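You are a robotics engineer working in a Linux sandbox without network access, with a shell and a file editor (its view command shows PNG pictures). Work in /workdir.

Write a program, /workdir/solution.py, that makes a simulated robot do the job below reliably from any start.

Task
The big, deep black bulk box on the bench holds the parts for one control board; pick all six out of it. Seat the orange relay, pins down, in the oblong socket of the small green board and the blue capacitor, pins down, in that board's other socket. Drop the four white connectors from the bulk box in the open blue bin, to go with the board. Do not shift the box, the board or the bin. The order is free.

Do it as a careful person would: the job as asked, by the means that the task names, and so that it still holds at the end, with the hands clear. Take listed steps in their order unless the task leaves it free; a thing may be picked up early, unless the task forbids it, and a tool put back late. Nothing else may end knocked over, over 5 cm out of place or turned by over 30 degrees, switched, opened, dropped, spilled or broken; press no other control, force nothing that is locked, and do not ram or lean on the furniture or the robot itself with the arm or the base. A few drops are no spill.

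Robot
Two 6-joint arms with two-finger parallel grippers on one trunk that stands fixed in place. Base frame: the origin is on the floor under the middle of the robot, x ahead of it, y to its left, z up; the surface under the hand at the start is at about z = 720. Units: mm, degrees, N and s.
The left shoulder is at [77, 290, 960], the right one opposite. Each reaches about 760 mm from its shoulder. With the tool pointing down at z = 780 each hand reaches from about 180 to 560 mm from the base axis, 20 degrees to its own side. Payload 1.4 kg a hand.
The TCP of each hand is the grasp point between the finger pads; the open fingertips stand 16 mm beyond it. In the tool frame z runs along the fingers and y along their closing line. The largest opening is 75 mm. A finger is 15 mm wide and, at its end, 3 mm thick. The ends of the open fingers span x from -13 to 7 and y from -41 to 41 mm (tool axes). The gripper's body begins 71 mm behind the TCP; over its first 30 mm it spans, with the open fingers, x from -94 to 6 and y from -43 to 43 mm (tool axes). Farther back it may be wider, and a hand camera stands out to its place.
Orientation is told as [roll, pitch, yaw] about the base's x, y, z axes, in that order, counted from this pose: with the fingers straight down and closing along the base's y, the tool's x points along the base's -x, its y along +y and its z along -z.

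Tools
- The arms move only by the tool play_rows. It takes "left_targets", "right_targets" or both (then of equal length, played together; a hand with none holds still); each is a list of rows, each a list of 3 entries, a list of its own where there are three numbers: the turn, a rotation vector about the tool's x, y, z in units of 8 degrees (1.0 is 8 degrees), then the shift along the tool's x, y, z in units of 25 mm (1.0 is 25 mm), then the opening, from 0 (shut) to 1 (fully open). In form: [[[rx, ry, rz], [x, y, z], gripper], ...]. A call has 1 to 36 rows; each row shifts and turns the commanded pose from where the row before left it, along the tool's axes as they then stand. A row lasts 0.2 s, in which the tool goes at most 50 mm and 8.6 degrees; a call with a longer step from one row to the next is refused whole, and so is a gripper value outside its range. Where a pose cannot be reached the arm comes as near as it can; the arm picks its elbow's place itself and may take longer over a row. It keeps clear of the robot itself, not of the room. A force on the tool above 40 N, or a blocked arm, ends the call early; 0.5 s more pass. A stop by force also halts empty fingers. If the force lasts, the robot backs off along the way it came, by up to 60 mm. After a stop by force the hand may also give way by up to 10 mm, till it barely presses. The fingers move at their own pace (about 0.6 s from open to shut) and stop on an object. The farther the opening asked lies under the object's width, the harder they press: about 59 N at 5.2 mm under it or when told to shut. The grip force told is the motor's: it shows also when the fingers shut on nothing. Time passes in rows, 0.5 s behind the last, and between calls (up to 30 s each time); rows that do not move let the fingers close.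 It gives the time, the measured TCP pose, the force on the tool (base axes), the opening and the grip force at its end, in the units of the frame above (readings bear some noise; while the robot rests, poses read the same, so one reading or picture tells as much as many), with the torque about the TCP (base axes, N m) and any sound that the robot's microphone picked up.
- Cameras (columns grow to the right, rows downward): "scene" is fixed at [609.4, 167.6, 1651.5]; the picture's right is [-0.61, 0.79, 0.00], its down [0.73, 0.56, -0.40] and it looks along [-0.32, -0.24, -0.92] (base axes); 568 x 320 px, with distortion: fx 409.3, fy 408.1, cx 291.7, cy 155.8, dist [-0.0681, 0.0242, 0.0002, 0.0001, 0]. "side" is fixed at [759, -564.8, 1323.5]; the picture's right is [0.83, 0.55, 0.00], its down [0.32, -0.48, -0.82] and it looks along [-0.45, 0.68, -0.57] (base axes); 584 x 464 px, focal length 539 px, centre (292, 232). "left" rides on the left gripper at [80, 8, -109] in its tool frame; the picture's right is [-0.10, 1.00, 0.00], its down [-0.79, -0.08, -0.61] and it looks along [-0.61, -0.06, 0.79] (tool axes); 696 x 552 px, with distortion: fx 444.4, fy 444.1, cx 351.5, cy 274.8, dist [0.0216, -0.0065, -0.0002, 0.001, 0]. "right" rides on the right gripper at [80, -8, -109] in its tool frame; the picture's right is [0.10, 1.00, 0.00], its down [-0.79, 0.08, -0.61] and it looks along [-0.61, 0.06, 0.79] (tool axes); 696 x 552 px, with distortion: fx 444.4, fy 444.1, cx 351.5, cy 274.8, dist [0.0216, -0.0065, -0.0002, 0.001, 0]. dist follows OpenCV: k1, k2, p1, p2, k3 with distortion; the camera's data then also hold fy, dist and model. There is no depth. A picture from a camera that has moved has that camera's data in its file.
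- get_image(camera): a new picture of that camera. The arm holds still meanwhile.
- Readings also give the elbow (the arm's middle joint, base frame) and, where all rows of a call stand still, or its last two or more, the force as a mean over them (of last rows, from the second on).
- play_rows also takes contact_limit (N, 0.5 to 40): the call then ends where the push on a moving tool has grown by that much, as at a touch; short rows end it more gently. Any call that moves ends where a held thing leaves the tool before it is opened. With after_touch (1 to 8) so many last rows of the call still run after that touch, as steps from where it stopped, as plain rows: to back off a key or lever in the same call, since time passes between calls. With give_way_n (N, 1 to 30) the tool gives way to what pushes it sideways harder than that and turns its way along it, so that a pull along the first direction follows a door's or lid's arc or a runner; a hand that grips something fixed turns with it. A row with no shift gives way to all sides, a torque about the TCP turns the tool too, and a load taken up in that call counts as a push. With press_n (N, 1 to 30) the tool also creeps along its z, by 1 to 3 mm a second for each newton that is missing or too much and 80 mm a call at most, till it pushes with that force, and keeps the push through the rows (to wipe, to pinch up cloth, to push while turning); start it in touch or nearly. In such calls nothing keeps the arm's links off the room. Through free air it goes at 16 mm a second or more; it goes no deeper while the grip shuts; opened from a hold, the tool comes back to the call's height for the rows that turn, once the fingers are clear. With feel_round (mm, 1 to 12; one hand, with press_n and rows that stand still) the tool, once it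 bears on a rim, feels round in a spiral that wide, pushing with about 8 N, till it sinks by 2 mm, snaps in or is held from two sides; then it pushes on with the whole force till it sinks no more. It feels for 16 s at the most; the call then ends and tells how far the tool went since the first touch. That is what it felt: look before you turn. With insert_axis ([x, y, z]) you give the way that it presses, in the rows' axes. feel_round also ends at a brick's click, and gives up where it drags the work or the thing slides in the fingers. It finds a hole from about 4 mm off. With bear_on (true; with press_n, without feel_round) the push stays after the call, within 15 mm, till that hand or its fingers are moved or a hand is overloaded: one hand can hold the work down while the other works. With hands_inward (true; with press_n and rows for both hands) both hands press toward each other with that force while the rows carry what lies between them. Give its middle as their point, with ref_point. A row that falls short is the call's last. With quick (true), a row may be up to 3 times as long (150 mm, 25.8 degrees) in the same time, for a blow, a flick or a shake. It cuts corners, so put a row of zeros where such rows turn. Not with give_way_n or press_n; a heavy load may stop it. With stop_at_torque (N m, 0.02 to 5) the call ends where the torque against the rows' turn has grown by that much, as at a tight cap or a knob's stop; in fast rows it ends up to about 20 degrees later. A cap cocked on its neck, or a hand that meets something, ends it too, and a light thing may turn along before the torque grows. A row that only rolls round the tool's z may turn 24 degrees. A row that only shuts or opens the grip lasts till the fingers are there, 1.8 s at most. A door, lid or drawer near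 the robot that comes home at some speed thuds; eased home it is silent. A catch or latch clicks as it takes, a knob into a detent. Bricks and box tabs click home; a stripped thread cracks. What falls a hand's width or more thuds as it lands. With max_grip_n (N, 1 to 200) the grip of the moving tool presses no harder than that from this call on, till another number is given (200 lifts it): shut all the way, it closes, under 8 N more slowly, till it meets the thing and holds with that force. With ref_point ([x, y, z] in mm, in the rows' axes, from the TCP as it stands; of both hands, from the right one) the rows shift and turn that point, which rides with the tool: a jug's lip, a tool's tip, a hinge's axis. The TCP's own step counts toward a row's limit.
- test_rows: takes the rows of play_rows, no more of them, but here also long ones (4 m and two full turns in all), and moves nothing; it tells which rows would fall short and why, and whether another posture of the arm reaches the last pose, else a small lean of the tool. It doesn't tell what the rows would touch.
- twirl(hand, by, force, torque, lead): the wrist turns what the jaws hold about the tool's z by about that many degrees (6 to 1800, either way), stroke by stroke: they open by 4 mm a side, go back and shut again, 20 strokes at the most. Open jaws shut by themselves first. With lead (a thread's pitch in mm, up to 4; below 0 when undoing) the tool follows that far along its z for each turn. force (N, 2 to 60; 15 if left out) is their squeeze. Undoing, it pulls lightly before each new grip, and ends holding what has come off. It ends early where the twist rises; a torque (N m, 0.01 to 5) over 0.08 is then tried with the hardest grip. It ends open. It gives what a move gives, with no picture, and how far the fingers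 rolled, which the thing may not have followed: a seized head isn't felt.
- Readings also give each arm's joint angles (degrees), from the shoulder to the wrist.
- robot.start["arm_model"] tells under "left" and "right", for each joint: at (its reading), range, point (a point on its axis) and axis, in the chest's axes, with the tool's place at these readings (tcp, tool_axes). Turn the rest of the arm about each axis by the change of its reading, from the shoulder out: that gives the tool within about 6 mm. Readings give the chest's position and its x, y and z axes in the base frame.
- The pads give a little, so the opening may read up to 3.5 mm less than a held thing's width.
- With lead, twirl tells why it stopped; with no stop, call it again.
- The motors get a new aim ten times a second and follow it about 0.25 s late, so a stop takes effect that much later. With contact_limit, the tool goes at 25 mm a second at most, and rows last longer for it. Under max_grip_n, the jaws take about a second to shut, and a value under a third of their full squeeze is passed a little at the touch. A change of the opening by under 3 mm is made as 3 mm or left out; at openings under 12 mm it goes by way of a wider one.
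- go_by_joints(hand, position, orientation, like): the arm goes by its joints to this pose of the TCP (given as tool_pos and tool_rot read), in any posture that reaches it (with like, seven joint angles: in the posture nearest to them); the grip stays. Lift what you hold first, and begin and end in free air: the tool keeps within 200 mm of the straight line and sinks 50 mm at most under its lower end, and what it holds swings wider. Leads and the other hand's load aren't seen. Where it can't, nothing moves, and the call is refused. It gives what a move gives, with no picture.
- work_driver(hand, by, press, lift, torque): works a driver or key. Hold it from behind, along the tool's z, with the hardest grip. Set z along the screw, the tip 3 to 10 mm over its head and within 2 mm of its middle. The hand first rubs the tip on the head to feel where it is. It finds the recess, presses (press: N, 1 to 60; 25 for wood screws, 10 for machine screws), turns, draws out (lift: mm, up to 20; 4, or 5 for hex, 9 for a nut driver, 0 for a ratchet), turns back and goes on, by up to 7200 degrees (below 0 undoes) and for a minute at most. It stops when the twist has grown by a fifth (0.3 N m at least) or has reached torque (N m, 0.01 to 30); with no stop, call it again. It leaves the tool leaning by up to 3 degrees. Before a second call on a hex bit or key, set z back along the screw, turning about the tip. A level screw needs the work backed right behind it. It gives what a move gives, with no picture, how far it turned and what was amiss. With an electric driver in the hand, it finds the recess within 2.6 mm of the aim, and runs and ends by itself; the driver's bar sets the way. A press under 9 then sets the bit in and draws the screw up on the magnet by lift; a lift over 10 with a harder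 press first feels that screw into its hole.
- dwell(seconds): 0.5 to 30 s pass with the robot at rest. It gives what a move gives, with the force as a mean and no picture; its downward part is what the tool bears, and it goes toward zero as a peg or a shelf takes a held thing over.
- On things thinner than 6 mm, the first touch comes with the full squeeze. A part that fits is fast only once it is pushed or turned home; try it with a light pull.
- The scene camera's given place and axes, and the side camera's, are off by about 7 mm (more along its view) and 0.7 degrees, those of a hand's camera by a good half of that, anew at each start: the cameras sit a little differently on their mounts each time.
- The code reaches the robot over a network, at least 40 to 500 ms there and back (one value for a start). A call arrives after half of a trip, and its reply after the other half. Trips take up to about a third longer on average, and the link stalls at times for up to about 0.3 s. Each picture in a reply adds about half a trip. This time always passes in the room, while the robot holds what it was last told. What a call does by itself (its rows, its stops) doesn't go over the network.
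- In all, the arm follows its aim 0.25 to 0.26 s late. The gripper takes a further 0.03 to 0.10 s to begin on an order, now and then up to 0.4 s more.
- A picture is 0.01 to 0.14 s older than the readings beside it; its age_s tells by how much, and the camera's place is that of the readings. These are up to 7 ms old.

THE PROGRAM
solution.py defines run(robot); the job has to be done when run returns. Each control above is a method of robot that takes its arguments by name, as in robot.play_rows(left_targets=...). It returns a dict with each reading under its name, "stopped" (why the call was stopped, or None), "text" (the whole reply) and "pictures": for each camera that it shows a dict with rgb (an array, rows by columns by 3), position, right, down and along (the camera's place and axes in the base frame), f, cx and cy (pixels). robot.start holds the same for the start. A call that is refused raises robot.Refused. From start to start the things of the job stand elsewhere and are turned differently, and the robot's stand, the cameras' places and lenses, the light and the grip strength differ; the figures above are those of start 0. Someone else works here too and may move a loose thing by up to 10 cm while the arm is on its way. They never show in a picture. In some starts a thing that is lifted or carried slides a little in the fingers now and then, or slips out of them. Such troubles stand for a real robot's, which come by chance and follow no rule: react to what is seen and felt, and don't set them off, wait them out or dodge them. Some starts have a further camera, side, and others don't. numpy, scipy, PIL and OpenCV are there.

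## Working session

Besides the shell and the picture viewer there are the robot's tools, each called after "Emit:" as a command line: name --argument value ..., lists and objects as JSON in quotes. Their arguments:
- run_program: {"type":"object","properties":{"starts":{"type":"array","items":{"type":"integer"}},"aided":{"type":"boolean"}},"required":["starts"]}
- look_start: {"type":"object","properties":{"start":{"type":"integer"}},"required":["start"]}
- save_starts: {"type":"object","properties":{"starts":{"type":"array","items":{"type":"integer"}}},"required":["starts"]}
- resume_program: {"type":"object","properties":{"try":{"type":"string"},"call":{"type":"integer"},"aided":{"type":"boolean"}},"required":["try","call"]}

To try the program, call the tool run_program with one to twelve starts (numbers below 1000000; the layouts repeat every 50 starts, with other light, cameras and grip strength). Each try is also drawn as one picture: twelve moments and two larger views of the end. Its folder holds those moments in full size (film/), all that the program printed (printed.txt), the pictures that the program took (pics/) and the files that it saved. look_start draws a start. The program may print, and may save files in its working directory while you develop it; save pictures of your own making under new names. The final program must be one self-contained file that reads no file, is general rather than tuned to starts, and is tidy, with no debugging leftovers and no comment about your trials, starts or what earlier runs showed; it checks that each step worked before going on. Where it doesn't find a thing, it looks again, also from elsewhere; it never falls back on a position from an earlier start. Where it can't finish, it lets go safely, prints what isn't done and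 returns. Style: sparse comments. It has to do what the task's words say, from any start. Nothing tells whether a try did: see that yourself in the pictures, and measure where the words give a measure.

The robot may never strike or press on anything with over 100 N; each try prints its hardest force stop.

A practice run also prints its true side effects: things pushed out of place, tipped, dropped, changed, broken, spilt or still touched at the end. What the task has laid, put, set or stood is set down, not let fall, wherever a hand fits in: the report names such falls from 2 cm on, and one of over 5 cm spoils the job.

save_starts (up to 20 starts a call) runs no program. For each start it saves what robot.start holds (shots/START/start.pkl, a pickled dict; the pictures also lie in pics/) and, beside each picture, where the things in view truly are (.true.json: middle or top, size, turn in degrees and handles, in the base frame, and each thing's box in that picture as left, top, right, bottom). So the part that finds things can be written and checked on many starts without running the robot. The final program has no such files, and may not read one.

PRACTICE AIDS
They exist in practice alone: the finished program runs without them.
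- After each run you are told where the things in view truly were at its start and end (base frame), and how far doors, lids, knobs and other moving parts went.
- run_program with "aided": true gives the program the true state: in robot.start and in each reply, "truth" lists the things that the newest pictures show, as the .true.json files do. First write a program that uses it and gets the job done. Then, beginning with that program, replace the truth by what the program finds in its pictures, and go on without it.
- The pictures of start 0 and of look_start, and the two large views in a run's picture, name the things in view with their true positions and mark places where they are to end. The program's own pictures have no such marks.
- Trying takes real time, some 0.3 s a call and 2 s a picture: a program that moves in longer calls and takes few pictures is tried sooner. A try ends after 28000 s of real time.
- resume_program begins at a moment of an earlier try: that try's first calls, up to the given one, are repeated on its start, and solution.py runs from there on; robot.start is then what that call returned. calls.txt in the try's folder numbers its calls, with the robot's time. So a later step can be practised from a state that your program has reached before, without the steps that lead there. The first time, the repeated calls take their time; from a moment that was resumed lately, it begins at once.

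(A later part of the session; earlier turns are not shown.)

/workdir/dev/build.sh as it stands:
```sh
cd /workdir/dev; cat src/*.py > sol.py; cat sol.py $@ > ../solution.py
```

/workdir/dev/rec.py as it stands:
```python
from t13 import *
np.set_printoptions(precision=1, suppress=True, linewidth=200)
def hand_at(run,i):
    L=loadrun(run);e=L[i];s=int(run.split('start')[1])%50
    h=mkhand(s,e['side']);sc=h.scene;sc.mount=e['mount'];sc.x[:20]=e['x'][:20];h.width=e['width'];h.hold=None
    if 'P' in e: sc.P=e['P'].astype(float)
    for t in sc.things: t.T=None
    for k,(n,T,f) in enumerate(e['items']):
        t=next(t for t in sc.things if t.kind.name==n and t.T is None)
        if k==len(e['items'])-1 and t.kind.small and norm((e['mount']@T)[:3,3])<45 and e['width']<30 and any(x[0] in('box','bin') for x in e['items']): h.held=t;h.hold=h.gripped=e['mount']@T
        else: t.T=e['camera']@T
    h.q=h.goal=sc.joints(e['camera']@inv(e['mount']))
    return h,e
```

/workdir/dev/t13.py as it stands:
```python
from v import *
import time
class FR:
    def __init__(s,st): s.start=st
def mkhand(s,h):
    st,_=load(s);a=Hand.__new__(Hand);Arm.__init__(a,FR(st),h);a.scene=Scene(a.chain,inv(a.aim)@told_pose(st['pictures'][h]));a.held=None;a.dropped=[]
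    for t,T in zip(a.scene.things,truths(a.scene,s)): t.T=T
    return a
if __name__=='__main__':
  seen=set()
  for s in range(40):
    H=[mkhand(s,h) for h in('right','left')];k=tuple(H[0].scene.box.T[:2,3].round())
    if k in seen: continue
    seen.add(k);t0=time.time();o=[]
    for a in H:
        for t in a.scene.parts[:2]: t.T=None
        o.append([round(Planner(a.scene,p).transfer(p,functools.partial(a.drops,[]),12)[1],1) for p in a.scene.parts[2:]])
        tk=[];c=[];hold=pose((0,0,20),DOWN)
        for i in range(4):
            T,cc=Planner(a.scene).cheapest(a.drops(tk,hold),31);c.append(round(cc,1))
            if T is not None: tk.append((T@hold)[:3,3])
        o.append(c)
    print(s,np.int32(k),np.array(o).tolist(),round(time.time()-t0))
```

```bash
cd /workdir/dev; cat src/8_hand.py src/9_job.py
```

```text
class Hand(Arm):
    """An arm with its camera: finds, picks and places parts. hold is the held part's pose in tool axes."""

    def __init__(self, robot, side):
        super().__init__(robot, side)
        self.held = self.hold = self.gripped = self.picked_at = self.last_place = None
        self.looked_from, self.swing = self.q, 0
        first = robot.start["pictures"][side]
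        self.told_mount, self.cast = inv(self.aim) @ told_pose(first), colour_cast(first)
        self.play(self.q + eased(10) * (self.REST - self.q))
        self.scene = Scene(self.chain, find_mount([View(p, self.cast) for p in (first, self.picture())], self.told_mount))
        look = self.take_in(first)
        for thing in (self.scene.board, self.scene.box, self.scene.bin):
            look.find_large(thing)
        self.scene.bin.forget()

    @property
    def tool(self):
        return self.scene.tool(self.q)

    def picture(self):
        return self.robot.get_image(camera=self.side)["pictures"][self.side]

    def look(self):
        look = self.take_in(self.picture())
        self.q = look.q
        return look

    def take_in(self, picture):
        view, q = View(picture, self.cast), self.chain.inverse(told_pose(picture) @ inv(self.told_mount))
        view.mask_gripper(self.scene.mount, self.width)
        travel, self.looked_from, shields = norm(q - self.looked_from), q, []
        if self.held:
            self.check_hold(view, self.scene.tool(q) @ self.scene.mount)
            shields = [(inv(self.hold @ pose(self.held.kind.middle)) @ self.scene.mount, self.held.kind.size / 2 + 0.7)]
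        return Look(self.scene, view, q, travel, shields)

    def check_hold(self, view, camera):
        """Notice a part that has left the fingers, and follow one that has slid in them."""
        kind, mount = self.held.kind, self.scene.mount
        if self.width < EMPTY:
            raise Setback(f"the {kind.name} slipped out")
        if kind is CONNECTOR:
            return
        level = turn(Y * angle_about(Y, self.gripped[:3, 2], Z)) @ self.gripped[:3, :3]
        blocks = [(into @ camera, half) for into, half in self.scene.blocks(grown=3)]
        kept, slid = (Fit(view, kind, inv(mount) @ self.gripped, own_axes(level, sigmas), (reach, 12, 6, 4, 3, 2, 2), blocks)
                      for sigmas, reach in (((1, 0.2, 0.3, 0.3, 0.05, 0.3), 12), ((3, 0.3, 2, 1, 6, 1), 24)))
        if slid.quality > max(kept.quality + 0.2, 0.75):
            print('SLID', kept.quality, slid.quality, nudge_of(mount @ slid.T @ inv(self.gripped)))
            self.gripped = self.hold = mount @ slid.T
        elif kept.quality > 0.7:
            self.hold = mount @ kept.T

    def line(self, tool, pace=15, learn=0.7):
        start = self.scene.tool(self.goal)
        step = nudge_of(inv(start) @ tool)
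        count = 4 + max(norm(step[:3]) / pace, norm(step[3:]) / 3)
        self.play([self.scene.joints(start @ nudge(s)) for s in step * eased(count)], learn)

    def rise(self):
        tool = self.scene.tool(self.goal)
        if tool[2, 3] < self.scene.bench + CARRY - 8:
            self.line(Planner(self.scene).above(tool))

    def travel(self, q):
        """Go to these joint angles by a way that stays over all things."""
        self.rise()
        planner = Planner(self.scene)
        path = self.goal + eased(4 + (abs(q - self.goal) / (4, 4, 5, 6, 6, 7)).max()) * (q - self.goal)
        self.play([self.scene.joints(planner.above(self.scene.tool(p))) for p in path])

    def run_up(self, tool, learn=0.5):
        """Come to a pose with each joint's friction taken up the way that it turns in a descent."""
        q, high = self.scene.joints(tool), self.scene.joints(raised(tool, 8))
        back = high - 1.5 * self.FRICTION * np.sign(q - high + 0.1)
        self.play([*(self.goal + eased(2) * (back - self.goal)), back, *np.linspace(back, q, 5)[1:]], learn)

    def survey(self, point, swing=0, farthest=360):
        """Look at a point from high up, turned by swing about the upright through it."""
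        planner, options = Planner(self.scene), []
        heading = turn(Z * (angle_about(Z, X, point - self.chain.point[0]) + swing))
        for lean, distance in itertools.product(range(-20, 50, 5), range(farthest, 270, -40)):
            sight = self.scene.mount[:3, 3] + distance * turn(-24 * Y) @ Z
            tool = planner.above(pose(point, heading @ turn(-Y * lean) @ DOWN) @ pose(-sight))
            options.append(((farthest - distance) / 35 + 5 * planner.hidden(tool, sight), tool))
        tool = planner.cheapest(options, OPEN)[0]
        if tool is not None:
            self.rise()
            self.opening = self.opening if self.held else OPEN
            self.travel(self.scene.joints(tool))
        return self.look()

    def viewpoints(self, thing):
        """Where to look for a thing: at any hint of it, into the box, and all over the bench."""
        scene, base = self.scene, np.append(self.chain.point[0, :2], self.scene.bench)
        inside = [(0, 0, FLOOR), *block((190, 230), FLOOR, FLOOR)] if thing.kind.small and scene.box.T is not None else []
        places = [apply(scene.box.T, point) for point in inside]
        places += [base + turn(-Z * np.sign(base[1]) * angle) @ X * reach for reach in (330, 560) for angle in (45, 10)]
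        for place in places:
            for swing in (0, 40, -40):
                hint, thing.hint = thing.hint, None
                if hint is not None:
                    yield hint, swing
            yield place, self.swing
        self.swing = wrap(self.swing + 40, 120)

    def find(self, *things):
        """Make sure that the board, the box or the bin is known."""
        for thing in things:
            viewpoints = self.viewpoints(thing)
            while thing.T is None:
                viewpoint = next(viewpoints, None)
                if viewpoint is None:
                    raise Missing(f"the {thing.kind.name} is not to be found")
                self.survey(*viewpoint, 440 if thing.kind is BOX else 360).find_large(thing)

    def spot_parts(self, look, wanted=None):
        """Find missing parts in their sockets, the box and the bin; failing that, one of the wanted kind anywhere."""
        def missing():
            return [t for t in self.scene.parts if t.kind is kind and t.T is None and t is not self.held]

        for kind in (RELAY, CAPACITOR, CONNECTOR):
            if kind in SOCKETS and missing():
                look.find_seated(*missing())
            if missing():
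                look.find_small(missing())
            if kind is wanted and missing() and not self.scene.loose(kind):
                look.find_small(missing()[:1], anywhere=True)

    def find_part(self, kind):
        """Make sure that a part of this kind is known, not counting connectors in the bin."""
        viewpoints = self.viewpoints(max(self.scene.parts, key=lambda t: (t.kind is kind, t.hint is not None)))
        while not self.scene.loose(kind):
            viewpoint = next(viewpoints, None)
            if viewpoint is None:
                raise Missing(f"no {kind.name} is to be found")
            self.spot_parts(self.survey(*viewpoint), kind)
        self.last_place = self.scene.loose(kind)[0].middle

    def pick(self, part, grasp, width):
        planned = part.T
        part.misses.append(planned @ grasp)

        def target(height):
            self.spot_parts(self.look())
            if part.T is None or norm(nudge_of(inv(planned) @ part.T)) > 25:
                raise Setback(f"the {part.kind.name} is not where it was")
            if Planner(self.scene, part, 0.3).spare_room(part.T @ grasp, width + GAP) < 0:
                raise Setback(f"there is no room by the {part.kind.name}")
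            return raised(part.T @ grasp, height)

        self.travel(self.scene.joints(Planner(self.scene).above(planned @ grasp)))
        self.opening = 50
        self.line(target(55))
        self.opening = width + GAP
        self.line(target(22))
        for attempt in range(4):
            hover = target(22)
            if attempt or norm((hover - self.tool)[:2, 3]) > 1.5:
                self.run_up(hover)
            self.line(part.T @ grasp, 6)
            miss = apply(self.tool, PINCH) - apply(target(0), PINCH)
            if norm(miss[:2]) < 3 and abs(miss[2]) < 3:
                return self.close_on(part, width)
            self.line(raised(part.T @ grasp, 22))
        raise Setback(f"the fingers miss the {part.kind.name}")

    def close_on(self, part, width):
        self.grip(0)
        if not -5 < self.width - width < 2:
            part.forget()
            raise Setback(f"the fingers do not hold the {part.kind.name}")
        self.held, self.picked_at = part, self.tool
        self.gripped = self.hold = squared(part.kind, inv(self.tool) @ part.T)
        part.T, part.hint, part.misses = None, None, []
        self.line(raised(self.scene.tool(self.goal), 15), 6)
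        self.look()

    def lose_hold(self):
        self.last_place = self.held.hint = np.append(apply(self.tool, PINCH)[:2], self.scene.bench)
        self.held = None

    def let_go(self):
        self.lose_hold()
        self.grip(self.width + GAP + 2)
        self.line(raised(self.scene.tool(self.goal), 30), 8, 0)
        self.spot_parts(self.look())

    def seats(self, kind, hold):
        socket = self.scene.board.T @ SOCKETS[kind]
        return [(0, socket @ pose(R=turn(Z * yaw)) @ inv(hold)) for yaw in range(0, 360, 180 if kind is RELAY else 20)]

    def seated(self, kind):
        """Whether the part is seen to stand upright in its socket."""
        self.find(self.scene.board)
        self.find_part(kind)
        if self.scene.board.T is None:
            raise Setback("the board is not where it was")
        T = inv(self.scene.board.T @ SOCKETS[kind]) @ self.scene.loose(kind)[0].T
        aligned = kind is CAPACITOR or abs(T[1, 0]) < 0.15
        return aligned and T[2, 2] > 0.99 and norm(apply(T, kind.middle) - kind.middle) < 2.8

    def carry_over(self, thing, releases):
        """Bring the held part over its best release at a thing; gives its pose there in the thing's axes."""
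        for care in (1, 1, 0.7, 0.4):
            self.find(thing)
            planner, planned = Planner(self.scene, care=care), thing.T
            tool = planner.cheapest(releases(self.hold), round(self.width) + GAP)[0]
            if tool is not None:
                place = inv(planned) @ tool @ self.hold
                self.travel(self.scene.joints(planner.above(tool)))
                self.look()
                if thing.T is not None and norm(nudge_of(inv(planned) @ thing.T)) < 10:
                    return place
        raise Setback(f"there is no way to the {thing.kind.name}")

    def insert(self):
        part, board = self.held, self.scene.board
        seat = self.carry_over(board, functools.partial(self.seats, part.kind))

        def target(height):
            return raised(board.T @ aim @ inv(self.hold), height)

        def misfit():
            self.look()
            if not board.fresh:
                raise Setback("the board is not where it was")
            error = nudge_of(inv(board.T @ aim) @ self.tool @ self.hold)
            print('   misfit', error)
            return error

        # The camera is least sure of distances, so later tries vary along its line of sight.
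        for offset in (0, -0.6, 0.8, -1.5, 1.8, -2.4):
            aim = seat @ pose(offset * np.cross(self.hold[1, :3], Z))
            self.line(target(35), 10, 0.7 * (self.tool[2, 3] > target(35)[2, 3]))
            misfit()
            self.line(target(RIM + 12))
            misfit()
            for attempt in range(14):
                self.run_up(target(RIM + 2), 0.7 if attempt == 1 else 0.35)
                allowed = (0.75 if part.kind is RELAY else 0.45) + 0.05 * attempt
                if norm((self.tool - target(0))[:2, 3]) < allowed + 0.3 and norm(misfit()[:2]) < allowed:
                    break
            for height in (1, -2):
                self.line(target(height), 3, 0)
                error = misfit()
                if norm(error[:2]) > (2 if error[2] > RIM / 2 else 4):
                    break
                if error[2] < RIM / 2:
                    return self.let_go()
        raise Setback(f"the {part.kind.name} does not enter its socket")

    def drops(self, taken, hold):
        """Tool poses that hold a connector just over the bin's floor, away from the spots that are taken."""
        scene, base = self.scene, self.chain.point[0]
        spots = apply(scene.bin.T, [(x, y, FLOOR) for x in range(-68, 69, 17) for y in range(-38, 39, 19)])
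        spots = [p for p in spots if all(norm((spot - p)[:2]) > 28 for spot in taken)]
        for spot in sorted(spots, key=lambda p: norm(p - base))[:20:2]:
            heading = turn(Z * angle_about(Z, X, spot - base))
            for lean, spin in itertools.product((0, 12, 24, 36, 48), (0, -45, 45, -90, 90)):
                tool = pose(spot, heading @ turn(-Y * lean) @ turn(Z * spin) @ DOWN) @ pose(-apply(hold, CONNECTOR.middle))
                lowest = min(tip_height(tool), apply(tool @ hold, CONNECTOR.corners)[:, 2].min())
                for fall in (4, 14, 30):
                    release = raised(tool, spot[2] + fall - lowest)
                    camera = (release @ scene.mount)[:3, 3]
                    if camera[2] > scene.bench + BOX.size[2] + 30 or not scene.box.covers(camera, 30):
                        yield fall / 6, release

    def stands(self, kind, near, slants, hold):
        """Tool poses that set a part on a free spot of the box's floor, the nearer to a point the better.

        From a small slant the part rocks upright; from a large one it lies down, with room beyond its top end.
        """
        scene = self.scene
        spots = apply(scene.box.T, [(x, y, FLOOR) for x in range(-50, 51, 25) for y in range(-69, 70, 23)])
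        spots = [p for p in spots if all(norm((t.middle - p)[:2]) > 36 for t in scene.known() if t.kind.small)]
        gripper, margins = gripper_points(OPEN / 2)
        for slant in slants:
            rest = pose(R=turn(slant * hold[1, :3])) @ pose(-kind.middle)
            rest = raised(rest, -apply(rest, kind.corners)[:, 2].min())
            if (apply(rest @ inv(hold), gripper)[:, 2] < margins / 2).any():
                continue
            for R, spot in itertools.product([turn(Z * yaw) for yaw in range(0, 360, 20)], spots):
                if abs(slant) < 45 or R @ rest[:3, 2] * (1, 1, 0) @ (scene.box.middle - spot) > 45:
                    cost = abs(slant) / 6 + max(norm((spot - near)[:2]) - 430, 0) / 20
                    yield cost, pose(spot, R) @ rest @ inv(hold)

    def put_into(self, container, releases):
        """Lower the held part into the box or the bin and let it go; gives the spot."""
        place = self.carry_over(container, releases)
        place = container.T @ place
        for height in (25, 0):
            self.line(raised(place @ inv(self.hold), height), 8)
            self.look()
        if norm((self.tool @ self.hold - place)[:3, 3]) > 15:
            raise Setback(f"the hand does not get down into the {container.kind.name}")
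        self.let_go()
        return place[:3, 3]

    def undo_pick(self):
        self.travel(self.scene.joints(Planner(self.scene).above(self.picked_at)))
        self.line(raised(self.picked_at, 2), 8)
        self.let_go()

    def withdraw(self):
        """After a setback: open the fingers unless they hold a part, and rise."""
        for _ in range(3):
            if self.held and self.width < EMPTY:
                self.lose_hold()
            with contextlib.suppress(Setback):
                if not self.held and self.opening < 25:
                    self.grip(max(self.width + 10, 25))
                self.rise()
                return self.look()


class Job:
    """The right hand places the parts; either hand first moves those that it cannot take as they rest."""

    UPRIGHT, LYING = (0, -12, 12, -23, 23), (-90, 90, -112, 112, -132, 132)

    def __init__(self, robot):
        self.right, self.left = Hand(robot, "right"), Hand(robot, "left")
        self.active, self.seated, self.binned = self.right, set(), []

    def use(self, hand, kind=None):
        """Give the bench over to this hand, which is to look anew for a kind of part where the other one last had it."""
        if hand is not self.active:
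            self.active.travel(Arm.REST)
            for part in hand.scene.loose(kind):
                part.T = None
            for part in hand.scene.parts:
                if part.kind is kind:
                    part.hint = self.active.last_place
            self.active = hand
        hand.find(hand.scene.box)

    def fetch(self, kind, destination, releases, care, limit=np.inf):
        """Pick the part of this kind that is easiest to bring to one of the releases, if any is easy enough."""
        hand, best = self.active, None
        hand.find(destination)
        hand.find_part(kind)
        if not all(hand.scene.box.covers(part.middle) for part in hand.scene.loose(kind)):
            hand.find(hand.scene.box, hand.scene.bin)
        hand.find(hand.scene.box, destination)
        for part in hand.scene.loose(kind):
            plan, cost = Planner(hand.scene, part, care).transfer(part, releases, limit)
            if plan:
                best, limit = (part, *plan), cost
        print(hand.side, kind.name, f'cost {limit:.1f}' if best else 'no plan', *[f'up {t.T[2, 2]:.1f}' for t in hand.scene.loose(kind) if t.T[2, 2] < 0.99])
        if best:
            hand.pick(*best)
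        return bool(best)

    def stands(self, kind, slants):
        return functools.partial(self.active.stands, kind, self.right.chain.point[0], slants)

    def restage(self, kind, care):
        """Stand a part where the right hand gets at it better, or else lay it where it can be stood up."""
        for hand, slants in ((self.left, self.UPRIGHT), (self.right, self.UPRIGHT),
                             (self.right, self.LYING), (self.left, self.LYING)):
            self.use(hand, kind)
            if self.fetch(kind, hand.scene.box, self.stands(kind, slants), care):
                return hand.put_into(hand.scene.box, self.stands(kind, self.UPRIGHT + self.LYING))
        raise Setback(f"no hand gets at the {kind.name}")

    def seat(self, kind, care):
        hand = self.right
        if hand.seated(kind):
            self.seated.add(kind)
        elif self.fetch(kind, hand.scene.board, functools.partial(hand.seats, kind), care, 7 / care ** 2):
            hand.insert()
        else:
            self.restage(kind, care)

    def drop(self, care):
        hand = self.right
        drops = functools.partial(hand.drops, self.binned)
        if self.fetch(CONNECTOR, hand.scene.bin, drops, care, 11 / care ** 2):
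            self.binned.append(hand.put_into(hand.scene.bin, drops))
        else:
            self.restage(CONNECTOR, care)

    def recover(self):
        """After a setback: get clear, and put back a part that is still held."""
        hand = self.active
        ways = (lambda: hand.put_into(hand.scene.box, self.stands(hand.held.kind, self.UPRIGHT + self.LYING)),
                hand.undo_pick, hand.let_go)
        hand.withdraw()
        for put_back in ways:
            if hand.held:
                with contextlib.suppress(Setback):
                    put_back()
                hand.withdraw()

    def to_do(self, kind):
        return 4 - len(self.binned) if kind is CONNECTOR else int(kind not in self.seated)

    def work_on(self, kind):
        attempts = 0
        while self.to_do(kind) and attempts < 9:
            before, care = self.to_do(kind), 0.89 ** attempts
            try:
                self.use(self.right, kind)
                self.drop(care) if kind is CONNECTOR else self.seat(kind, care)
            except Setback as setback:
                print("Setback:", setback)
                self.recover()
                if isinstance(setback, Missing) and self.active is self.right:
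                    return
            attempts = attempts + 1 if self.to_do(kind) == before else 0

    def order(self):
        """The socket nearer to the box comes first, for a load near the bench's edge may rock the board."""
        scene = self.right.scene
        self.right.find(scene.board)
        return sorted(SOCKETS, key=lambda kind: -(scene.board.T @ SOCKETS[kind])[1, 3])

    def review(self):
        """Look over the work again, and take back what is seen not to hold."""
        hand, scene = self.right, self.right.scene
        self.use(hand)
        for thing in (scene.box, scene.bin):
            hand.find(thing)
            hand.spot_parts(hand.survey(thing.middle))
        hand.find(scene.bin)
        inside = [t.middle for t in scene.known() if t.kind is CONNECTOR and scene.bin.covers(t.middle)]
        self.binned = max(self.binned, inside, key=len)[:max(4 - len(scene.loose(CONNECTOR)), 0)]
        hand.find(scene.board)
        hand.spot_parts(hand.survey(scene.board.middle))
        for kind in list(self.seated):
            self.seated.remove(kind)
            if hand.seated(kind):
                self.seated.add(kind)
        print('review', len(scene.loose(CONNECTOR)), len(inside), len(self.seated))

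    def work(self):
        kinds = RELAY, CAPACITOR, CONNECTOR
        for _ in range(3):
            with contextlib.suppress(Setback):
                self.use(self.right)
                for kind in self.order():
                    self.work_on(kind)
            self.work_on(CONNECTOR)
            with contextlib.suppress(Setback):
                self.review()
            if not any(map(self.to_do, kinds)):
                break
        with contextlib.suppress(Setback):
            self.active.travel(Arm.REST)
        for kind in filter(self.to_do, kinds):
            print(f"Not done: {self.to_do(kind)} {kind.name} is not in place.")


def run(robot):
    Job(robot).work()
```

```bash
cd /workdir/dev; bash build.sh dbg.py; ls ../runs | tail -20; cat lg.sh v.py cz2.py; ls ../runs/020* | head -30
```

```text
018_start54
018_start57
018_start62
018_start63
019_start13
019_start14
019_start16
019_start18
019_start2
019_start21
019_start3
019_start5
019_start6
019_start8
020_start20
020_start22
020_start23
020_start24
020_start25
020_start26
# lg.sh run from to [grep]
awk -v a=$2 -v b=$3 '{n=substr($1,2)+0; if(n>=a&&n<=b)print}' /workdir/runs/$1/log.txt | grep -E "${4:-.}" | sed 's/ droop \[[^]]*\]//; s/ dq \[[^]]*\]//' | tr -s ' ' | cut -c1-230
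from t5 import *
KN={k.name:k for k in (RELAY,CAPACITOR,CONNECTOR,BOX,BIN,BOARD)}
def loadrun(r): 
    L=pickle.load(open(f'/workdir/runs/{r}/log.pkl','rb'))
    C={e['side']:colour_cast({'rgb':cv2.imdecode(e['pic']['rgb'],-1)}) for e in L[:2]}
    for e in L: e['cast']=C[e['side']]
    return L
def view_of(e):
    v=View({**e['pic'],'rgb':cv2.imdecode(e['pic']['rgb'],-1)},e['cast']);v.mask_gripper(e['mount'],e['width']);return v
if __name__=='__main__':
    # v.py scale cols [crop] run:idx,idx ...
    sc,cols=float(sys.argv[1]),int(sys.argv[2]);ims=[];roi=None;plain=False
    for a in sys.argv[3:]:
        if a=='plain': plain=True;continue
        if ':' not in a: roi=int(a);continue
        r,ii=a.split(':');L=loadrun(r)
        for i in ii.split(','):
            e=L[int(i)];v=view_of(e)
            im=draw(v,[] if plain else [(KN[n],T) for n,T,f in e['items']],sc,roi and (v.project(apply(inv(e['mount']),(0,0,22))),roi),.8)
            cv2.putText(im,f"{r[-7:]}#{i}",(3,12),0,.45,(255,255,0),1);ims.append(im if roi else im[:int(len(im)*.85)])
    save('/tmp/a.png',montage(ims,cols))
# fresh find of relay (0) or capacitor (1): j run:i ...
from rec import *
ims=[];Q=[];j=int(sys.argv[1])
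old=Look.fit
def f(s,t,reach=0):
    o=old(s,t,reach);Q.append((o,t.T));return o
Look.fit=f
for a in sys.argv[2:]:
  r,ii=a.split(':')
  for i in map(int,ii.split(',')):
    h,e=hand_at(r,i);v=view_of(e);t=h.scene.parts[j];t.T=None
    lk=Look(h.scene,v,h.q,0);Q.clear();lk.find_small([t])
    for o,T in Q[:1]:
        P=apply(o.T,t.kind.middle);rad=int(25*444/P[2])
        im=cv2.resize(draw(v,[(t.kind,o.T)],95/rad,(v.project(P),rad),.7),(190,190))
        cv2.putText(im,f"{r[-2:]}#{i} {o.quality*100:.0f}/{o.seen*100:.0f} u{T[2,2]:.0f} dt{o.doubt:.1f}",(2,11),0,.4,(255,255,0),1);ims.append(im)
save('/tmp/a.png',montage(ims[:32],8))
../runs/020_start20:
calls.txt
film
film.png
log.pkl
log.txt
pics
printed.txt
solution.py

../runs/020_start22:
calls.txt
film
film.png
log.pkl
log.txt
pics
printed.txt
solution.py

../runs/020_start23:
calls.txt
film
film.png
log.pkl
log.txt
pics
printed.txt
solution.py
```

```bash
cd /workdir/dev; for s in 20 24 25 26; do echo == $s; grep -v '^\[[0-9]* [0-9]*s\]  ' ../runs/020_start$s/log.txt | cut -c1-120 | head -70; done
```

```text
== 20
[10 26s] right relay cost 0.5
[23 51s] INJECT relay [329.5  -7.7 872.6]
[25 55s] Setback: injected
[31 64s] right relay no plan
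[54 112s] Setback: the box is not to be found
[60 124s] right relay no plan
[77 164s] Setback: the box is not to be found
[83 178s] right relay no plan
[110 245s] Setback: the box is not to be found
[116 259s] right relay no plan
[137 305s] Setback: the box is not to be found
[143 318s] right relay no plan
[165 371s] Setback: the box is not to be found
[171 385s] right relay no plan
[200 456s] Setback: the box is not to be found
[206 470s] right relay no plan
[227 515s] Setback: the box is not to be found
[233 528s] right relay no plan
[250 568s] Setback: the box is not to be found
[254 578s] right capacitor cost 0.5
[268 610s] INJECT capacitor [336.6 -66.0 893.9]
[270 613s] Setback: injected
[274 620s] right capacitor no plan up -0.0
[301 687s] Setback: the box is not to be found
[309 705s] right capacitor no plan up 0.0
[330 749s] Setback: the box is not to be found
[336 763s] right capacitor no plan up 0.0
[353 804s] Setback: the box is not to be found
[359 818s] right capacitor no plan up 0.0
[384 882s] Setback: the box is not to be found
[390 896s] right capacitor no plan up 0.0
[411 944s] Setback: the box is not to be found
[419 960s] right capacitor no plan up 0.0
[436 1001s] Setback: the box is not to be found
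[442 1015s] right capacitor no plan up 0.0
[469 1084s] Setback: the box is not to be found
[475 1098s] right capacitor no plan up 0.0
[494 1140s] Setback: the box is not to be found
[498 1149s] right connector cost 3.9
[512 1181s] INJECT connector [ 417.2   61.9  857.9]
[513 1183s] REPLY None ['heard: thud']
[514 1185s] Setback: injected
[516 1186s] right connector cost 3.5
[538 1228s] right connector cost 8.2
[561 1275s] right connector no plan
[570 1300s] left connector cost 1.7
[596 1355s] right connector cost 3.8
[618 1397s] right connector no plan
[622 1410s] left connector no plan
[625 1419s] right connector no plan
[625 1419s] right connector no plan
[628 1429s] left connector no plan
[628 1429s] Setback: no hand gets at the connector
[632 1439s] right connector no plan
[635 1448s] left connector no plan
[638 1458s] right connector no plan
[638 1458s] right connector no plan
[641 1468s] left connector no plan
[641 1468s] Setback: no hand gets at the connector
[645 1478s] right connector no plan
[648 1487s] left connector no plan
[651 1497s] right connector no plan
[651 1497s] right connector no plan
[654 1506s] left connector no plan
[654 1506s] Setback: no hand gets at the connector
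[658 1516s] right connector no plan
[661 1526s] left connector no plan
[664 1536s] right connector no plan
[664 1536s] right connector no plan
[667 1545s] left connector no plan
== 24
[8 20s] right capacitor cost 0.8
[21 51s] INJECT capacitor [ 395.8 -117.6  862.3]
[22 52s] REPLY None ['heard: thud']
[23 54s] Setback: injected
[29 63s] right capacitor no plan up 0.0
[36 79s] left capacitor no plan up -0.0
[39 88s] right capacitor no plan up 0.0
[39 88s] right capacitor cost 29.8 up 0.0
[43 95s] Setback: the capacitor is not where it was
[47 102s] right capacitor no plan up 0.0
[50 111s] left capacitor no plan up 0.0
[53 120s] right capacitor no plan up 0.0
[53 120s] right capacitor cost 31.4 up 0.0
[57 128s] Setback: the capacitor is not where it was
[61 135s] right capacitor no plan up 0.0
[64 144s] left capacitor no plan up 0.0
[67 154s] right capacitor no plan up 0.0
[67 154s] right capacitor cost 33.2 up 0.0
[71 161s] Setback: the capacitor is not where it was
[75 168s] right capacitor no plan up 0.0
[78 177s] left capacitor no plan up 0.0
[81 187s] right capacitor no plan up 0.0
[81 187s] right capacitor cost 33.4 up 0.0
[85 195s] Setback: the capacitor is not where it was
[89 203s] right capacitor no plan up 0.0
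[92 212s] left capacitor no plan up 0.0
[95 222s] right capacitor no plan up 0.0
[95 222s] right capacitor cost 35.3 up 0.0
[99 230s] Setback: the capacitor is not where it was
[103 238s] right capacitor no plan up 0.0
[110 255s] left capacitor cost 15.8 up 0.0
[125 285s] SLID 0.5845874619319471 0.8034148646868056 [ 3.1 -0.2 -2.6  0.0  4.4 -0.0]
[127 290s] SLID 0.5585276267086755 0.877667118606463 [  1.2   0.3  -0.9   0.0 -14.5  -0.3]
[136 310s] right capacitor no plan up -0.0
[139 319s] left capacitor no plan up -0.0
[142 329s] right capacitor no plan up 0.0
[142 329s] right capacitor cost 21.2 up 0.0
[163 368s] right capacitor no plan up 0.0
[167 381s] left capacitor cost 11.1 up 0.0
[192 436s] right relay cost 0.6
[205 462s] INJECT relay [381.7 -81.0 866.7]
[206 464s] REPLY None ['heard: thud']
[207 465s] Setback: injected
[211 470s] right relay cost 3.5
[265 556s] right connector cost 5.5
[287 599s] right connector cost 8.6
[302 635s] INJECT connector [520.9 -53.6 858.6]
[304 638s] Setback: injected
[306 640s] right connector cost 7.2
[333 698s] right connector no plan
[337 709s] left connector cost 0.8
[372 784s] right connector cost 4.4
[410 860s] right connector cost 5.1
[439 916s] review 0 4 1
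[439 916s] right capacitor cost 0.5
[476 986s] review 0 4 2
[477 990s] real 1779 cpu 91 sim 990 pics 195
== 25
[14 30s] right capacitor cost 0.4
[18 39s] Setback: the capacitor is not where it was
[20 43s] right capacitor cost 3.6
[34 69s] INJECT capacitor [302.1 -71.6 859.8]
[35 71s] REPLY None ['heard: thud, thud']
[36 72s] Setback: injected
[58 110s] Setback: no capacitor is to be found
[61 115s] right relay cost 0.5
[75 141s] INJECT relay [328.2 -81.6 863.4]
[76 143s] REPLY None ['heard: thud']
[77 144s] Setback: injected
[83 154s] right relay cost 0.4
[114 198s] right connector cost 4.2
[129 227s] INJECT connector [ 368.8  107.7  853.4]
[130 229s] REPLY None ['heard: thud']
[131 230s] Setback: injected
[133 233s] right connector cost 3.5
[154 269s] right connector no plan
[166 298s] left connector cost 1.0
[192 351s] right connector cost 3.7
[214 388s] right connector cost 3.0
[236 428s] right connector no plan
[240 439s] left connector cost 1.6
[265 487s] right connector cost 6.3
[294 539s] review 0 4 1
[312 583s] Setback: no capacitor is to be found
[319 597s] review 0 4 1
[335 627s] Setback: no capacitor is to be found
[342 640s] review 0 4 1
[343 645s] Not done: 1 capacitor is not in place.
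[343 645s] real 1340 cpu 76 sim 645 pics 146
== 26
[8 19s] right relay cost 4.9
[20 38s] SLID 0.5116362473632843 0.9009137211737727 [-0.9 -0.1 -1.3  1.3 -0.6 -3.7]
[21 41s] REPLY stopped in row 8 (right hand): the held thing left the tool; the commanded pose is now the measured one [
[21 41s] Setback: stopped in row 8 (right hand): the held thing left the tool; the commanded pose is now the measured on
[26 48s] right relay no plan up -0.0
[29 56s] left relay no plan up -0.0
[32 66s] right relay no plan up -0.0
[32 66s] right relay cost 36.1 up -0.0
[34 71s] Setback: the relay is not where it was
[35 71s] right relay no plan up 0.0
[38 82s] left relay no plan up -0.0
[41 90s] right relay no plan up 0.0
[41 90s] right relay cost 37.9 up 0.0
[43 96s] Setback: the relay is not where it was
[44 96s] right relay no plan up 0.0
[47 107s] left relay no plan up -0.0
[50 116s] right relay no plan up -0.0
[50 116s] right relay cost 39.8 up -0.0
[52 121s] Setback: the relay is not where it was
[53 121s] right relay no plan up 0.0
[56 132s] left relay no plan up -0.0
[59 141s] right relay no plan up 0.0
[59 141s] right relay cost 41.7 up 0.0
[61 146s] Setback: the relay is not where it was
[62 146s] right relay no plan up 0.0
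[65 157s] left relay no plan up -0.0
[68 166s] right relay no plan up 0.0
[68 166s] right relay cost 43.6 up 0.0
[70 172s] Setback: the relay is not where it was
[71 172s] right relay no plan up 0.0
[74 183s] left relay no plan up -0.0
[77 192s] right relay no plan up 0.0
[77 192s] right relay cost 45.6 up 0.0
[79 197s] Setback: the relay is not where it was
[80 197s] right relay no plan up 0.0
[83 208s] left relay no plan up -0.0
[86 217s] right relay no plan up 0.0
[86 217s] right relay cost 47.6 up 0.0
[88 222s] Setback: the relay is not where it was
[89 222s] right relay no plan up 0.0
[92 234s] left relay no plan up -0.0
[95 242s] right relay no plan up 0.0
[95 242s] right relay cost 49.6 up 0.0
[97 248s] Setback: the relay is not where it was
[98 248s] right capacitor cost 4.9
[115 275s] SLID 0.7157124235462189 0.9273409476742951 [-0.3 -0.8  0.6 -3.2  0.8 -0.5]
[117 285s] INJECT capacitor [434.9 -77.7 856.5]
[118 287s] REPLY None ['heard: thud']
[119 288s] Setback: injected
[125 297s] right capacitor cost 0.2
[165 362s] right connector no plan
[169 372s] left connector cost 3.9
[195 425s] right connector cost 8.2
[209 449s] INJECT connector [ 477.8   57.4  859.9]
[210 452s] REPLY None ['heard: thud']
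[211 454s] Setback: injected
[213 455s] right connector cost 14.0
[234 492s] right connector no plan up -0.0
[238 502s] left connector cost 4.0
[264 556s] right connector cost 8.2
[286 593s] right connector no plan
[290 604s] left connector cost 4.5
[316 653s] right connector cost 9.9
[337 688s] right connector no plan up 0.0
[341 699s] left connector no plan up 0.0
[362 742s] Setback: no connector is to be found
[369 754s] review 1 3 1
[369 754s] right relay no plan up -0.0
[372 762s] left relay no plan up -0.0
[375 771s] right relay no plan up 0.0
```

```bash
cd /workdir/dev; bash lg.sh 020_start20 0 54 'look|Setb|plan' | head -50; bash lg.sh 020_start20 560 572 'look|Setb|plan'
```

```text
[2 3s] look#0 r [260.4 -66.0 959.1] boa*:97/89/1 boa*:97/89/1 boa*:97/89/1 box*:87/29/0 bin*:94/37/0 bin*:93/34/0 bin*:94/37/0
[4 10s] look#1 l [ 358.2 236.2 951.9] boa*:24/100/7 boa*:24/100/3 boa*:24/100/7 box*:94/35/3 box*:90/28/7 box*:94/35/3 bin*:57/47/2 bin*:69/62/6 bin*:69/62/6
[6 18s] look#2 r [ 223.9 41.9 985.2] box*:68/76/1 box*:29/80/4 box*:68/76/1
[8 22s] look#3 r [ 344.4 13.8 975.3] box*:76/73/1 box*:42/86/0 box*:76/73/1
[10 26s] look#4 r [ 262.6 77.1 925.5] box:81/70/2 rel*:100/100/3 cap*:98/100/0 con*:98/100/0 con*:97/100/0 con*:97/100/0 con*:96/100/0
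[12 30s] look#5 r [ 301.3 105.9 862.9] rel:100/100/0 cap:100/100/0 con:94/77/1 con:97/100/0 con:92/100/1 con:94/100/1 box:97/22/1 con*:3/100/0 con*:2/100/0
[14 33s] look#6 r [ 299.3 103.6 805.6] rel:99/100/2 cap:100/100/1 con:96/100/1 con:84/100/0 con:92/100/1 con*:2/65/0 con*:9/51/0 con*:13/76/0 con*:0/73/0
[16 36s] look#7 r [ 300.4 105.2 776.3] rel:98/100/14 cap:99/100/4 con:100/26/2 con:94/100/0 con:83/100/0 con:88/100/1 con*:24/57/0 con*:18/75/0 con*:48/100/0 con*:10/69/0
[18 40s] look#8 r [ 300.5 105.3 752.6] rel:96/100/6 cap:99/100/2 con:89/87/0 con:73/67/2 con:84/100/0 con*:21/74/0 con*:18/41/0 con*:13/47/0 con*:10/61/0
[21 45s] look#9 r [ 300.6 105.4 766.7] cap:99/100/5 con:95/72/1 con:92/100/0 con:65/43/1 con:82/50/0 hold 98/39 w14.0 [-0.5 -0.1 16.0] d[ 0.6 -0.1 0.2 0.0 -0.0 -0.0]
[25 55s] Setback: injected
[27 57s] look#10 r [328.3 -5.8 874.2] cap:94/100/6 con:94/86/1 con:92/100/1 con:93/55/0 box:41/64/1
[29 60s] look#11 r [283.7 -45.5 941.5] cap:90/100/2 con:95/96/1 con:97/100/0 box:54/70/2 rel*:95/100/0 con*:76/33/1
[31 64s] right relay no plan
[31 64s] look#12 r [474.2 -56.4 911.1] bin*:12/66/1 bin*:93/78/9 bin*:93/78/9
[34 72s] look#13 l [ 163.2 227.1 993.2] box*:45/60/17 box*:71/66/18 box*:71/66/18
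[36 76s] look#14 l [ 148.2 164.9 977.3] box*:40/69/9 box*:40/53/13 box*:40/69/9
[38 80s] look#15 l [ 182.2 161.0 994.3] box*:69/43/9 box*:55/52/6 box*:69/43/9
[40 83s] look#16 l [ 148.4 241.1 990.0] box*:32/48/1 box*:44/64/7 box*:44/64/7
[42 86s] look#17 l [ 239.2 254.4 991.4] box*:97/52/5 box*:97/41/23 box*:97/52/5
[44 90s] look#18 l [ 148.5 235.1 991.7] box*:28/45/6 box*:63/69/14 box*:63/69/14
[46 93s] look#19 l [ 142.8 168.8 976.5] box*:39/69/8 box*:39/57/15 box*:39/69/8
[48 98s] look#20 l [ 325.2 16.5 977.3]
[50 103s] look#21 l [ 177.6 238.4 993.1] box*:53/55/12 box*:74/60/20 box*:74/60/20
[52 107s] look#22 l [ 135.1 159.5 967.5] box*:40/74/9 box*:43/55/14 box*:43/55/14
[54 112s] Setback: the box is not to be found
[561 1275s] right connector no plan
[561 1275s] look#259 r [511.7 -43.0 793.9] con:77/93/4 con*:92/100/8 con*:72/27/0
[564 1284s] look#260 l [ 334.3 348.3 958.5]
[566 1290s] look#261 l [ 132.8 135.9 990.6] box*:44/78/8 box*:57/49/20 box*:57/49/20
[568 1296s] look#262 l [ 226.1 266.0 975.6] box*:76/79/2 box*:49/88/7 box*:76/79/2
[570 1300s] look#263 l [ 301.3 205.7 945.9] box:99/60/2 con*:96/100/2 con*:91/100/0
[572 1304s] look#264 l [ 374.5 203.7 863.0] con:87/100/10 con:83/100/14 box:90/25/3 con*:73/30/1
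```

```bash
cd /workdir/dev; python v.py 0.55 4 020_start20:1,2,3,13,14,16,17,18,19,21,22,262; cat rec.py; cat t5.py
```

```text
from t13 import *
np.set_printoptions(precision=1, suppress=True, linewidth=200)
def hand_at(run,i):
    L=loadrun(run);e=L[i];s=int(run.split('start')[1])%50
    h=mkhand(s,e['side']);sc=h.scene;sc.mount=e['mount'];sc.x[:20]=e['x'][:20];h.width=e['width'];h.hold=None
    if 'P' in e: sc.P=e['P'].astype(float)
    for t in sc.things: t.T=None
    for k,(n,T,f) in enumerate(e['items']):
        t=next(t for t in sc.things if t.kind.name==n and t.T is None)
        if k==len(e['items'])-1 and t.kind.small and norm((e['mount']@T)[:3,3])<45 and e['width']<30 and any(x[0] in('box','bin') for x in e['items']): h.held=t;h.hold=h.gripped=e['mount']@T
        else: t.T=e['camera']@T
    h.q=h.goal=sc.joints(e['camera']@inv(e['mount']))
    return h,e
from t4 import *
NM={'relay':'orange relay','capacitor':'blue capacitor','connector':'white connector','box':'black bulk box','bin':'blue parts bin','board':'green control board'}
def truths(sc,s):
    d,th=load(s);out=[];used=[]
    for t in sc.things:
        c=[x for x in th if x['name']==NM[t.kind.name] and x not in used]
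        if not c: out.append(None);continue
        c=c[0];used.append(c)
        out.append(pose((*c['centre'][:2],c['foot_top_z'][0]),turn(Z*c['yaw'])))
    return out
def draw(view,items,s=1,roi=None,gamma=1):
    im=(255*(view.rgb.clip(0,255)/255)**gamma).astype(np.uint8)
    o=np.zeros(2)
    if roi is not None:
        c,r=roi;o=np.round(c).astype(int)-r;im=cv2.warpAffine(im,np.float32([[1,0,-o[0]],[0,1,-o[1]]]),(2*r,2*r))
    im=cv2.resize(im,None,fx=s,fy=s,interpolation=cv2.INTER_CUBIC)
    for kind,T in items:
        P,_,_=outline(view,T,kind)
        if len(P):
          for u in (view.project(apply(T,P))-o+.5)*s-.5:
            if abs(u).max()<1e4: cv2.circle(im,tuple(np.round(u).astype(int)),int(s>1.9),(255,0,0),-1)
    return im
if __name__=='__main__':
  out={}
  for s in (1,9,18):
    st,L=pickle.load(open(f'../runs/007_start{s}/log.pkl','rb'));L=[(h,75,st['pictures'][h]) for h in('right','left')]+L[:-1]
    arms={h:mk(st,h,[l[2] for l in L if l[0]==h][:3]) for h in('left','right')}
    sc=Scene();TT=truths(sc,s)
    of=Look.follow
    def fol(self,t):
        if t.kind in(BOX,BIN): return
        f=self.fit(t);DBG.append((t,'follow',f))
        if f.seen>.6 and f.quality>self.GOOD[t.kind] and f.surprise<40: self.accept(t,f)
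    Look.follow=fol
    for t,T in zip(sc.things,TT): sc.put(t,T,.4,.05); sc.P[t.slot[5],t.slot[5]]=4
    sc.P[6,6]=.01
    # bootstrap
    for i in (0,3,4,31,30):
        h,w,p=L[i];Look.follow=lambda a,b:0
        lk=look(sc,arms[h],p,w);Look.follow=fol
        g=guess_large(lk.view,lk.camera,BOARD,720)
        f=Fit(lk.view,BOARD,inv(lk.camera)@g,np.diag([20,20,20,5,5,5.])**2,(6,3,2,2))
        if f.quality>.7:
            f.moved=nudge_of(inv(inv(lk.camera)@sc.board.T)@f.T);f.info/=30;lk.accept(sc.board,f)
    for rep in range(2):
      rec=[]
      for i,(h,w,p) in list(enumerate(L))[::2*rep-1]:
        lk=look(sc,arms[h],p,w)
        rec.append((h,arms[h].q,lk.view,lk.camera,[(k,inv(lk.camera)@t.T,lk.blocks(t)) for k,t in enumerate(sc.things) if t.fresh]))
        d=dbg()
        if s==int(sys.argv[1]) and rep: print(i,h[0],d)
    print(sc.x[6:33],*[t.T[:3,3]-T[:3,3] for t,T in zip(sc.things,TT)])
    out[s]=(arms,sc,rec)
  pickle.dump(out,open('/tmp/t5.pkl','wb'))
  arms,sc,rec=out[9]
  save('/tmp/a.png',montage([draw(rec[i][2],[(t.kind,inv(rec[i][3])@t.T) for t in (sc.box,sc.bin)],1,gamma=.6) for i in (0,1,9,30)],2))
```

View /tmp/a.png

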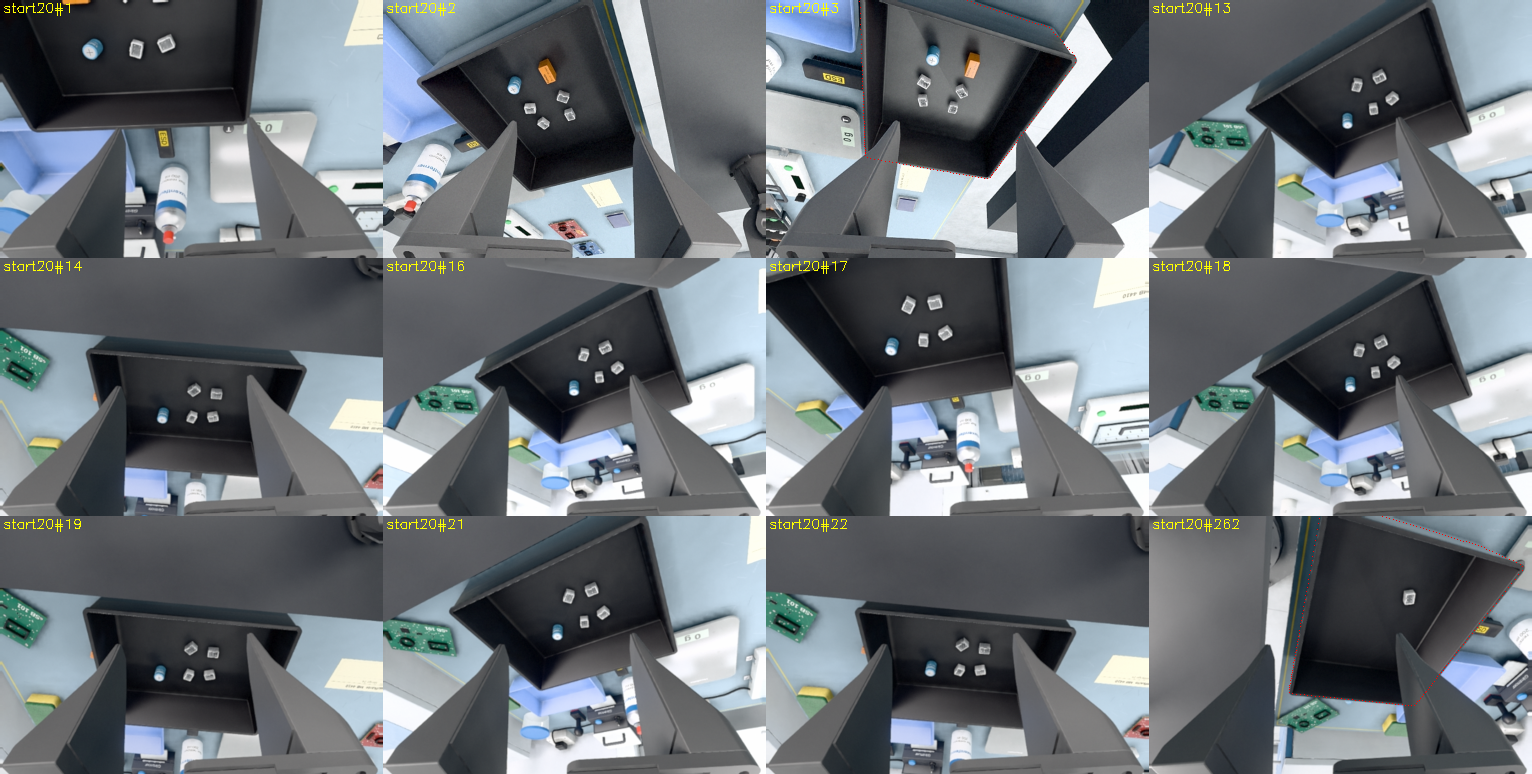

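```bash
cd /workdir/dev; cat t13.py | head -40; cat t4.py | head -30; cat rp.py; cat ed.py; cat be.py
```

```text
from v import *
import time
class FR:
    def __init__(s,st): s.start=st
def mkhand(s,h):
    st,_=load(s);a=Hand.__new__(Hand);Arm.__init__(a,FR(st),h);a.scene=Scene(a.chain,inv(a.aim)@told_pose(st['pictures'][h]));a.held=None;a.dropped=[]
    for t,T in zip(a.scene.things,truths(a.scene,s)): t.T=T
    return a
if __name__=='__main__':
  seen=set()
  for s in range(40):
    H=[mkhand(s,h) for h in('right','left')];k=tuple(H[0].scene.box.T[:2,3].round())
    if k in seen: continue
    seen.add(k);t0=time.time();o=[]
    for a in H:
        for t in a.scene.parts[:2]: t.T=None
        o.append([round(Planner(a.scene,p).transfer(p,functools.partial(a.drops,[]),12)[1],1) for p in a.scene.parts[2:]])
        tk=[];c=[];hold=pose((0,0,20),DOWN)
        for i in range(4):
            T,cc=Planner(a.scene).cheapest(a.drops(tk,hold),31);c.append(round(cc,1))
            if T is not None: tk.append((T@hold)[:3,3])
        o.append(c)
    print(s,np.int32(k),np.array(o).tolist(),round(time.time()-t0))
from sol import *
import sol
from common import *
import time,sys
np.set_printoptions(precision=1,suppress=True,sign=' ',floatmode='fixed',linewidth=200)
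class A: pass
def mk(st,h,pics):
    a=A();a.side=h;a.chain=Chain(st['arm_model'][h],np.array([0,0,960.]));a.told=inv(a.chain.tool)@told_pose(st['pictures'][h]);a.held=None
    a.mount=find_mount([View(p) for p in pics],a.told);return a
def look(sc,a,p,w=75):
    a.width=w;a.q=a.chain.inverse(told_pose(p)@inv(a.told));return Look(sc,a,View(p))
def dbg(): 
    s=' '.join(f"{t.kind.name[:3]}{'' if k=='follow' else '*'+k[0]}:{f.quality*100:.0f}/{f.seen*100:.0f}/{f.surprise:.0f}" for t,k,f in DBG if f.seen>0);DBG.clear();return s
if __name__=='__main__':
  out={}
  for s in (1,9,18):
    st,L=pickle.load(open(f'../runs/007_start{s}/log.pkl','rb'));L=[(h,75,st['pictures'][h]) for h in('right','left')]+L[:-1]
    arms={h:mk(st,h,[l[2] for l in L if l[0]==h][:3]) for h in('left','right')}
    sc=Scene();rec=[]
    for i,(h,w,p) in enumerate(L):
        t=time.time();lk=look(sc,arms[h],p,w)
        for th in(sc.board,sc.box,sc.bin):
            if th.T is None: lk.find_large(th)
        for g in([sc.relay],[sc.capacitor],sc.connectors): lk.find_small(g,lambda p:sc.box.covers(p,-8))
        rec.append((h,arms[h].q,lk.view,lk.camera,[(k,inv(lk.camera)@t.T,lk.blocks(t)) for k,t in enumerate(sc.things) if t.fresh]))
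        d=dbg()
        if s==int(sys.argv[1]): print(i,h[0],f'{time.time()-t:.1f}',d)
    print(sc.x[6:33],*[t.T[:3,3] for t in sc.known()])
    out[s]=(arms,sc,rec)
  pickle.dump(out,open('/tmp/t4.pkl','wb'))
# replay of logged pictures through the present perception
from rec import *
from multiprocessing import Pool
def go(a):
    run,_,n=a.partition(':');L=loadrun(run)[:int(n or 999)];s=int(run.split('start')[1])%50;H={};out=[];cv2.setNumThreads(1);t0=time.time()
    for i,e in enumerate(L):
        first=e['side'] not in H
        if first:
            h=H[e['side']]=mkhand(s,e['side']);h.scene.mount=e['mount'];h.looked_from=h.q
            st,_=load(s);h.told_mount=inv(h.aim)@told_pose(st['pictures'][e['side']])
            for t in h.scene.things:t.T=None
        h=H[e['side']];sc=h.scene;h.cast=e['cast'];h.width=e['width']
        n,T,_=e['items'][-1] if e['items'] else ('',0,0)
        held=e.get('held',n in('relay','capacitor','connector') and e['width']<29 and norm((e['mount']@T)[:3,3])<45 and abs(apply(e['mount']@T,KN[n].middle)[1])<1)
        if held:
            if not h.held:
                h.held=min([t for t in sc.parts if t.kind.name==n],key=lambda t:100 if t.T is None else norm(t.middle-(e['camera']@T)[:3,3]));h.held.T=None
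            h.hold=h.gripped=e['mount']@T
        else: h.held=None
        was=[t.T is not None for t in sc.things]
        lk=h.take_in({**e['pic'],'rgb':cv2.imdecode(e['pic']['rgb'],-1)});high=lk.camera[2,3]>960
        out+=[f"{i}-{t.kind.name[:3]}" for t,w in zip(sc.things,was) if w and t.T is None and t.kind is not CONNECTOR]
        was=[t.T is not None for t in sc.things]
        if high:
            for t in (sc.board,sc.box,sc.bin)[:2 if first else 3] if e['side']=='right' else (sc.box,):
                if t.T is None: lk.find_large(t)
        if not held:
            h.spot_parts(lk)
            if high:
              for k in (RELAY,CAPACITOR,CONNECTOR):
                m=[t for t in sc.parts if t.kind is k and t.T is None]
                if m and sc.box.T is not None: lk.find_small(m[:1],True)
        for t,w in zip(sc.things,was):
            if not w and t.T is not None and not(t.kind is CONNECTOR and sc.contained(t.middle)): out.append(f"{i}{e['side'][0]}+{t.kind.name[:3]}"+(f"{t.middle.round().astype(int).tolist()}t{np.degrees(np.arccos(min(t.T[2,2],1))):.0f}".replace(' ','') if t.kind not in(BOX,BIN) else ''))
    sc=H['right'].scene
    return f"{run} {time.time()-t0:.0f}s "+' '.join(out)+f" END {[t.middle[:2].round().astype(int).tolist() for t in sc.known() if t.kind is CONNECTOR]}"
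if __name__=='__main__':
    for o in Pool(2).imap(go,sys.argv[1:]): print(o,flush=True)
def sub(p,*prs):
    s=open(p).read()
    for a,b in zip(prs[::2],prs[1::2]):
        assert s.count(a)==1,(p,a,s.count(a)); s=s.replace(a,b)
    open(p,'w').write(s)
# error of the box estimate against the untouched connectors
from rec import *
OFF=np.array([(40,40),(45,0),(-15,40),(-20,0)])
for a in sys.argv[1:]:
    L=loadrun(a);o=[];last={}
    for i,e in enumerate(L):
        B=[e['camera']@T for n,T,f in e['items'] if n=='box'];C=[(e['camera']@T)[:3,3] for n,T,f in e['items'] if n=='connector' and f and e['width']>20]
        if not B or not C: continue
        d=[min((OFF-apply(inv(B[0]),c)[:2]),key=norm) for c in C];d=[x for x in d if norm(x)<18]
        if d:
            d=np.mean(d,0)
            if norm(d-last.get(e['side'],99))>2: last[e['side']]=d;o.append(f"{e['side'][0]}#{i}({d[0]:.0f},{d[1]:.0f})")
    print(a,' '.join(o))
```

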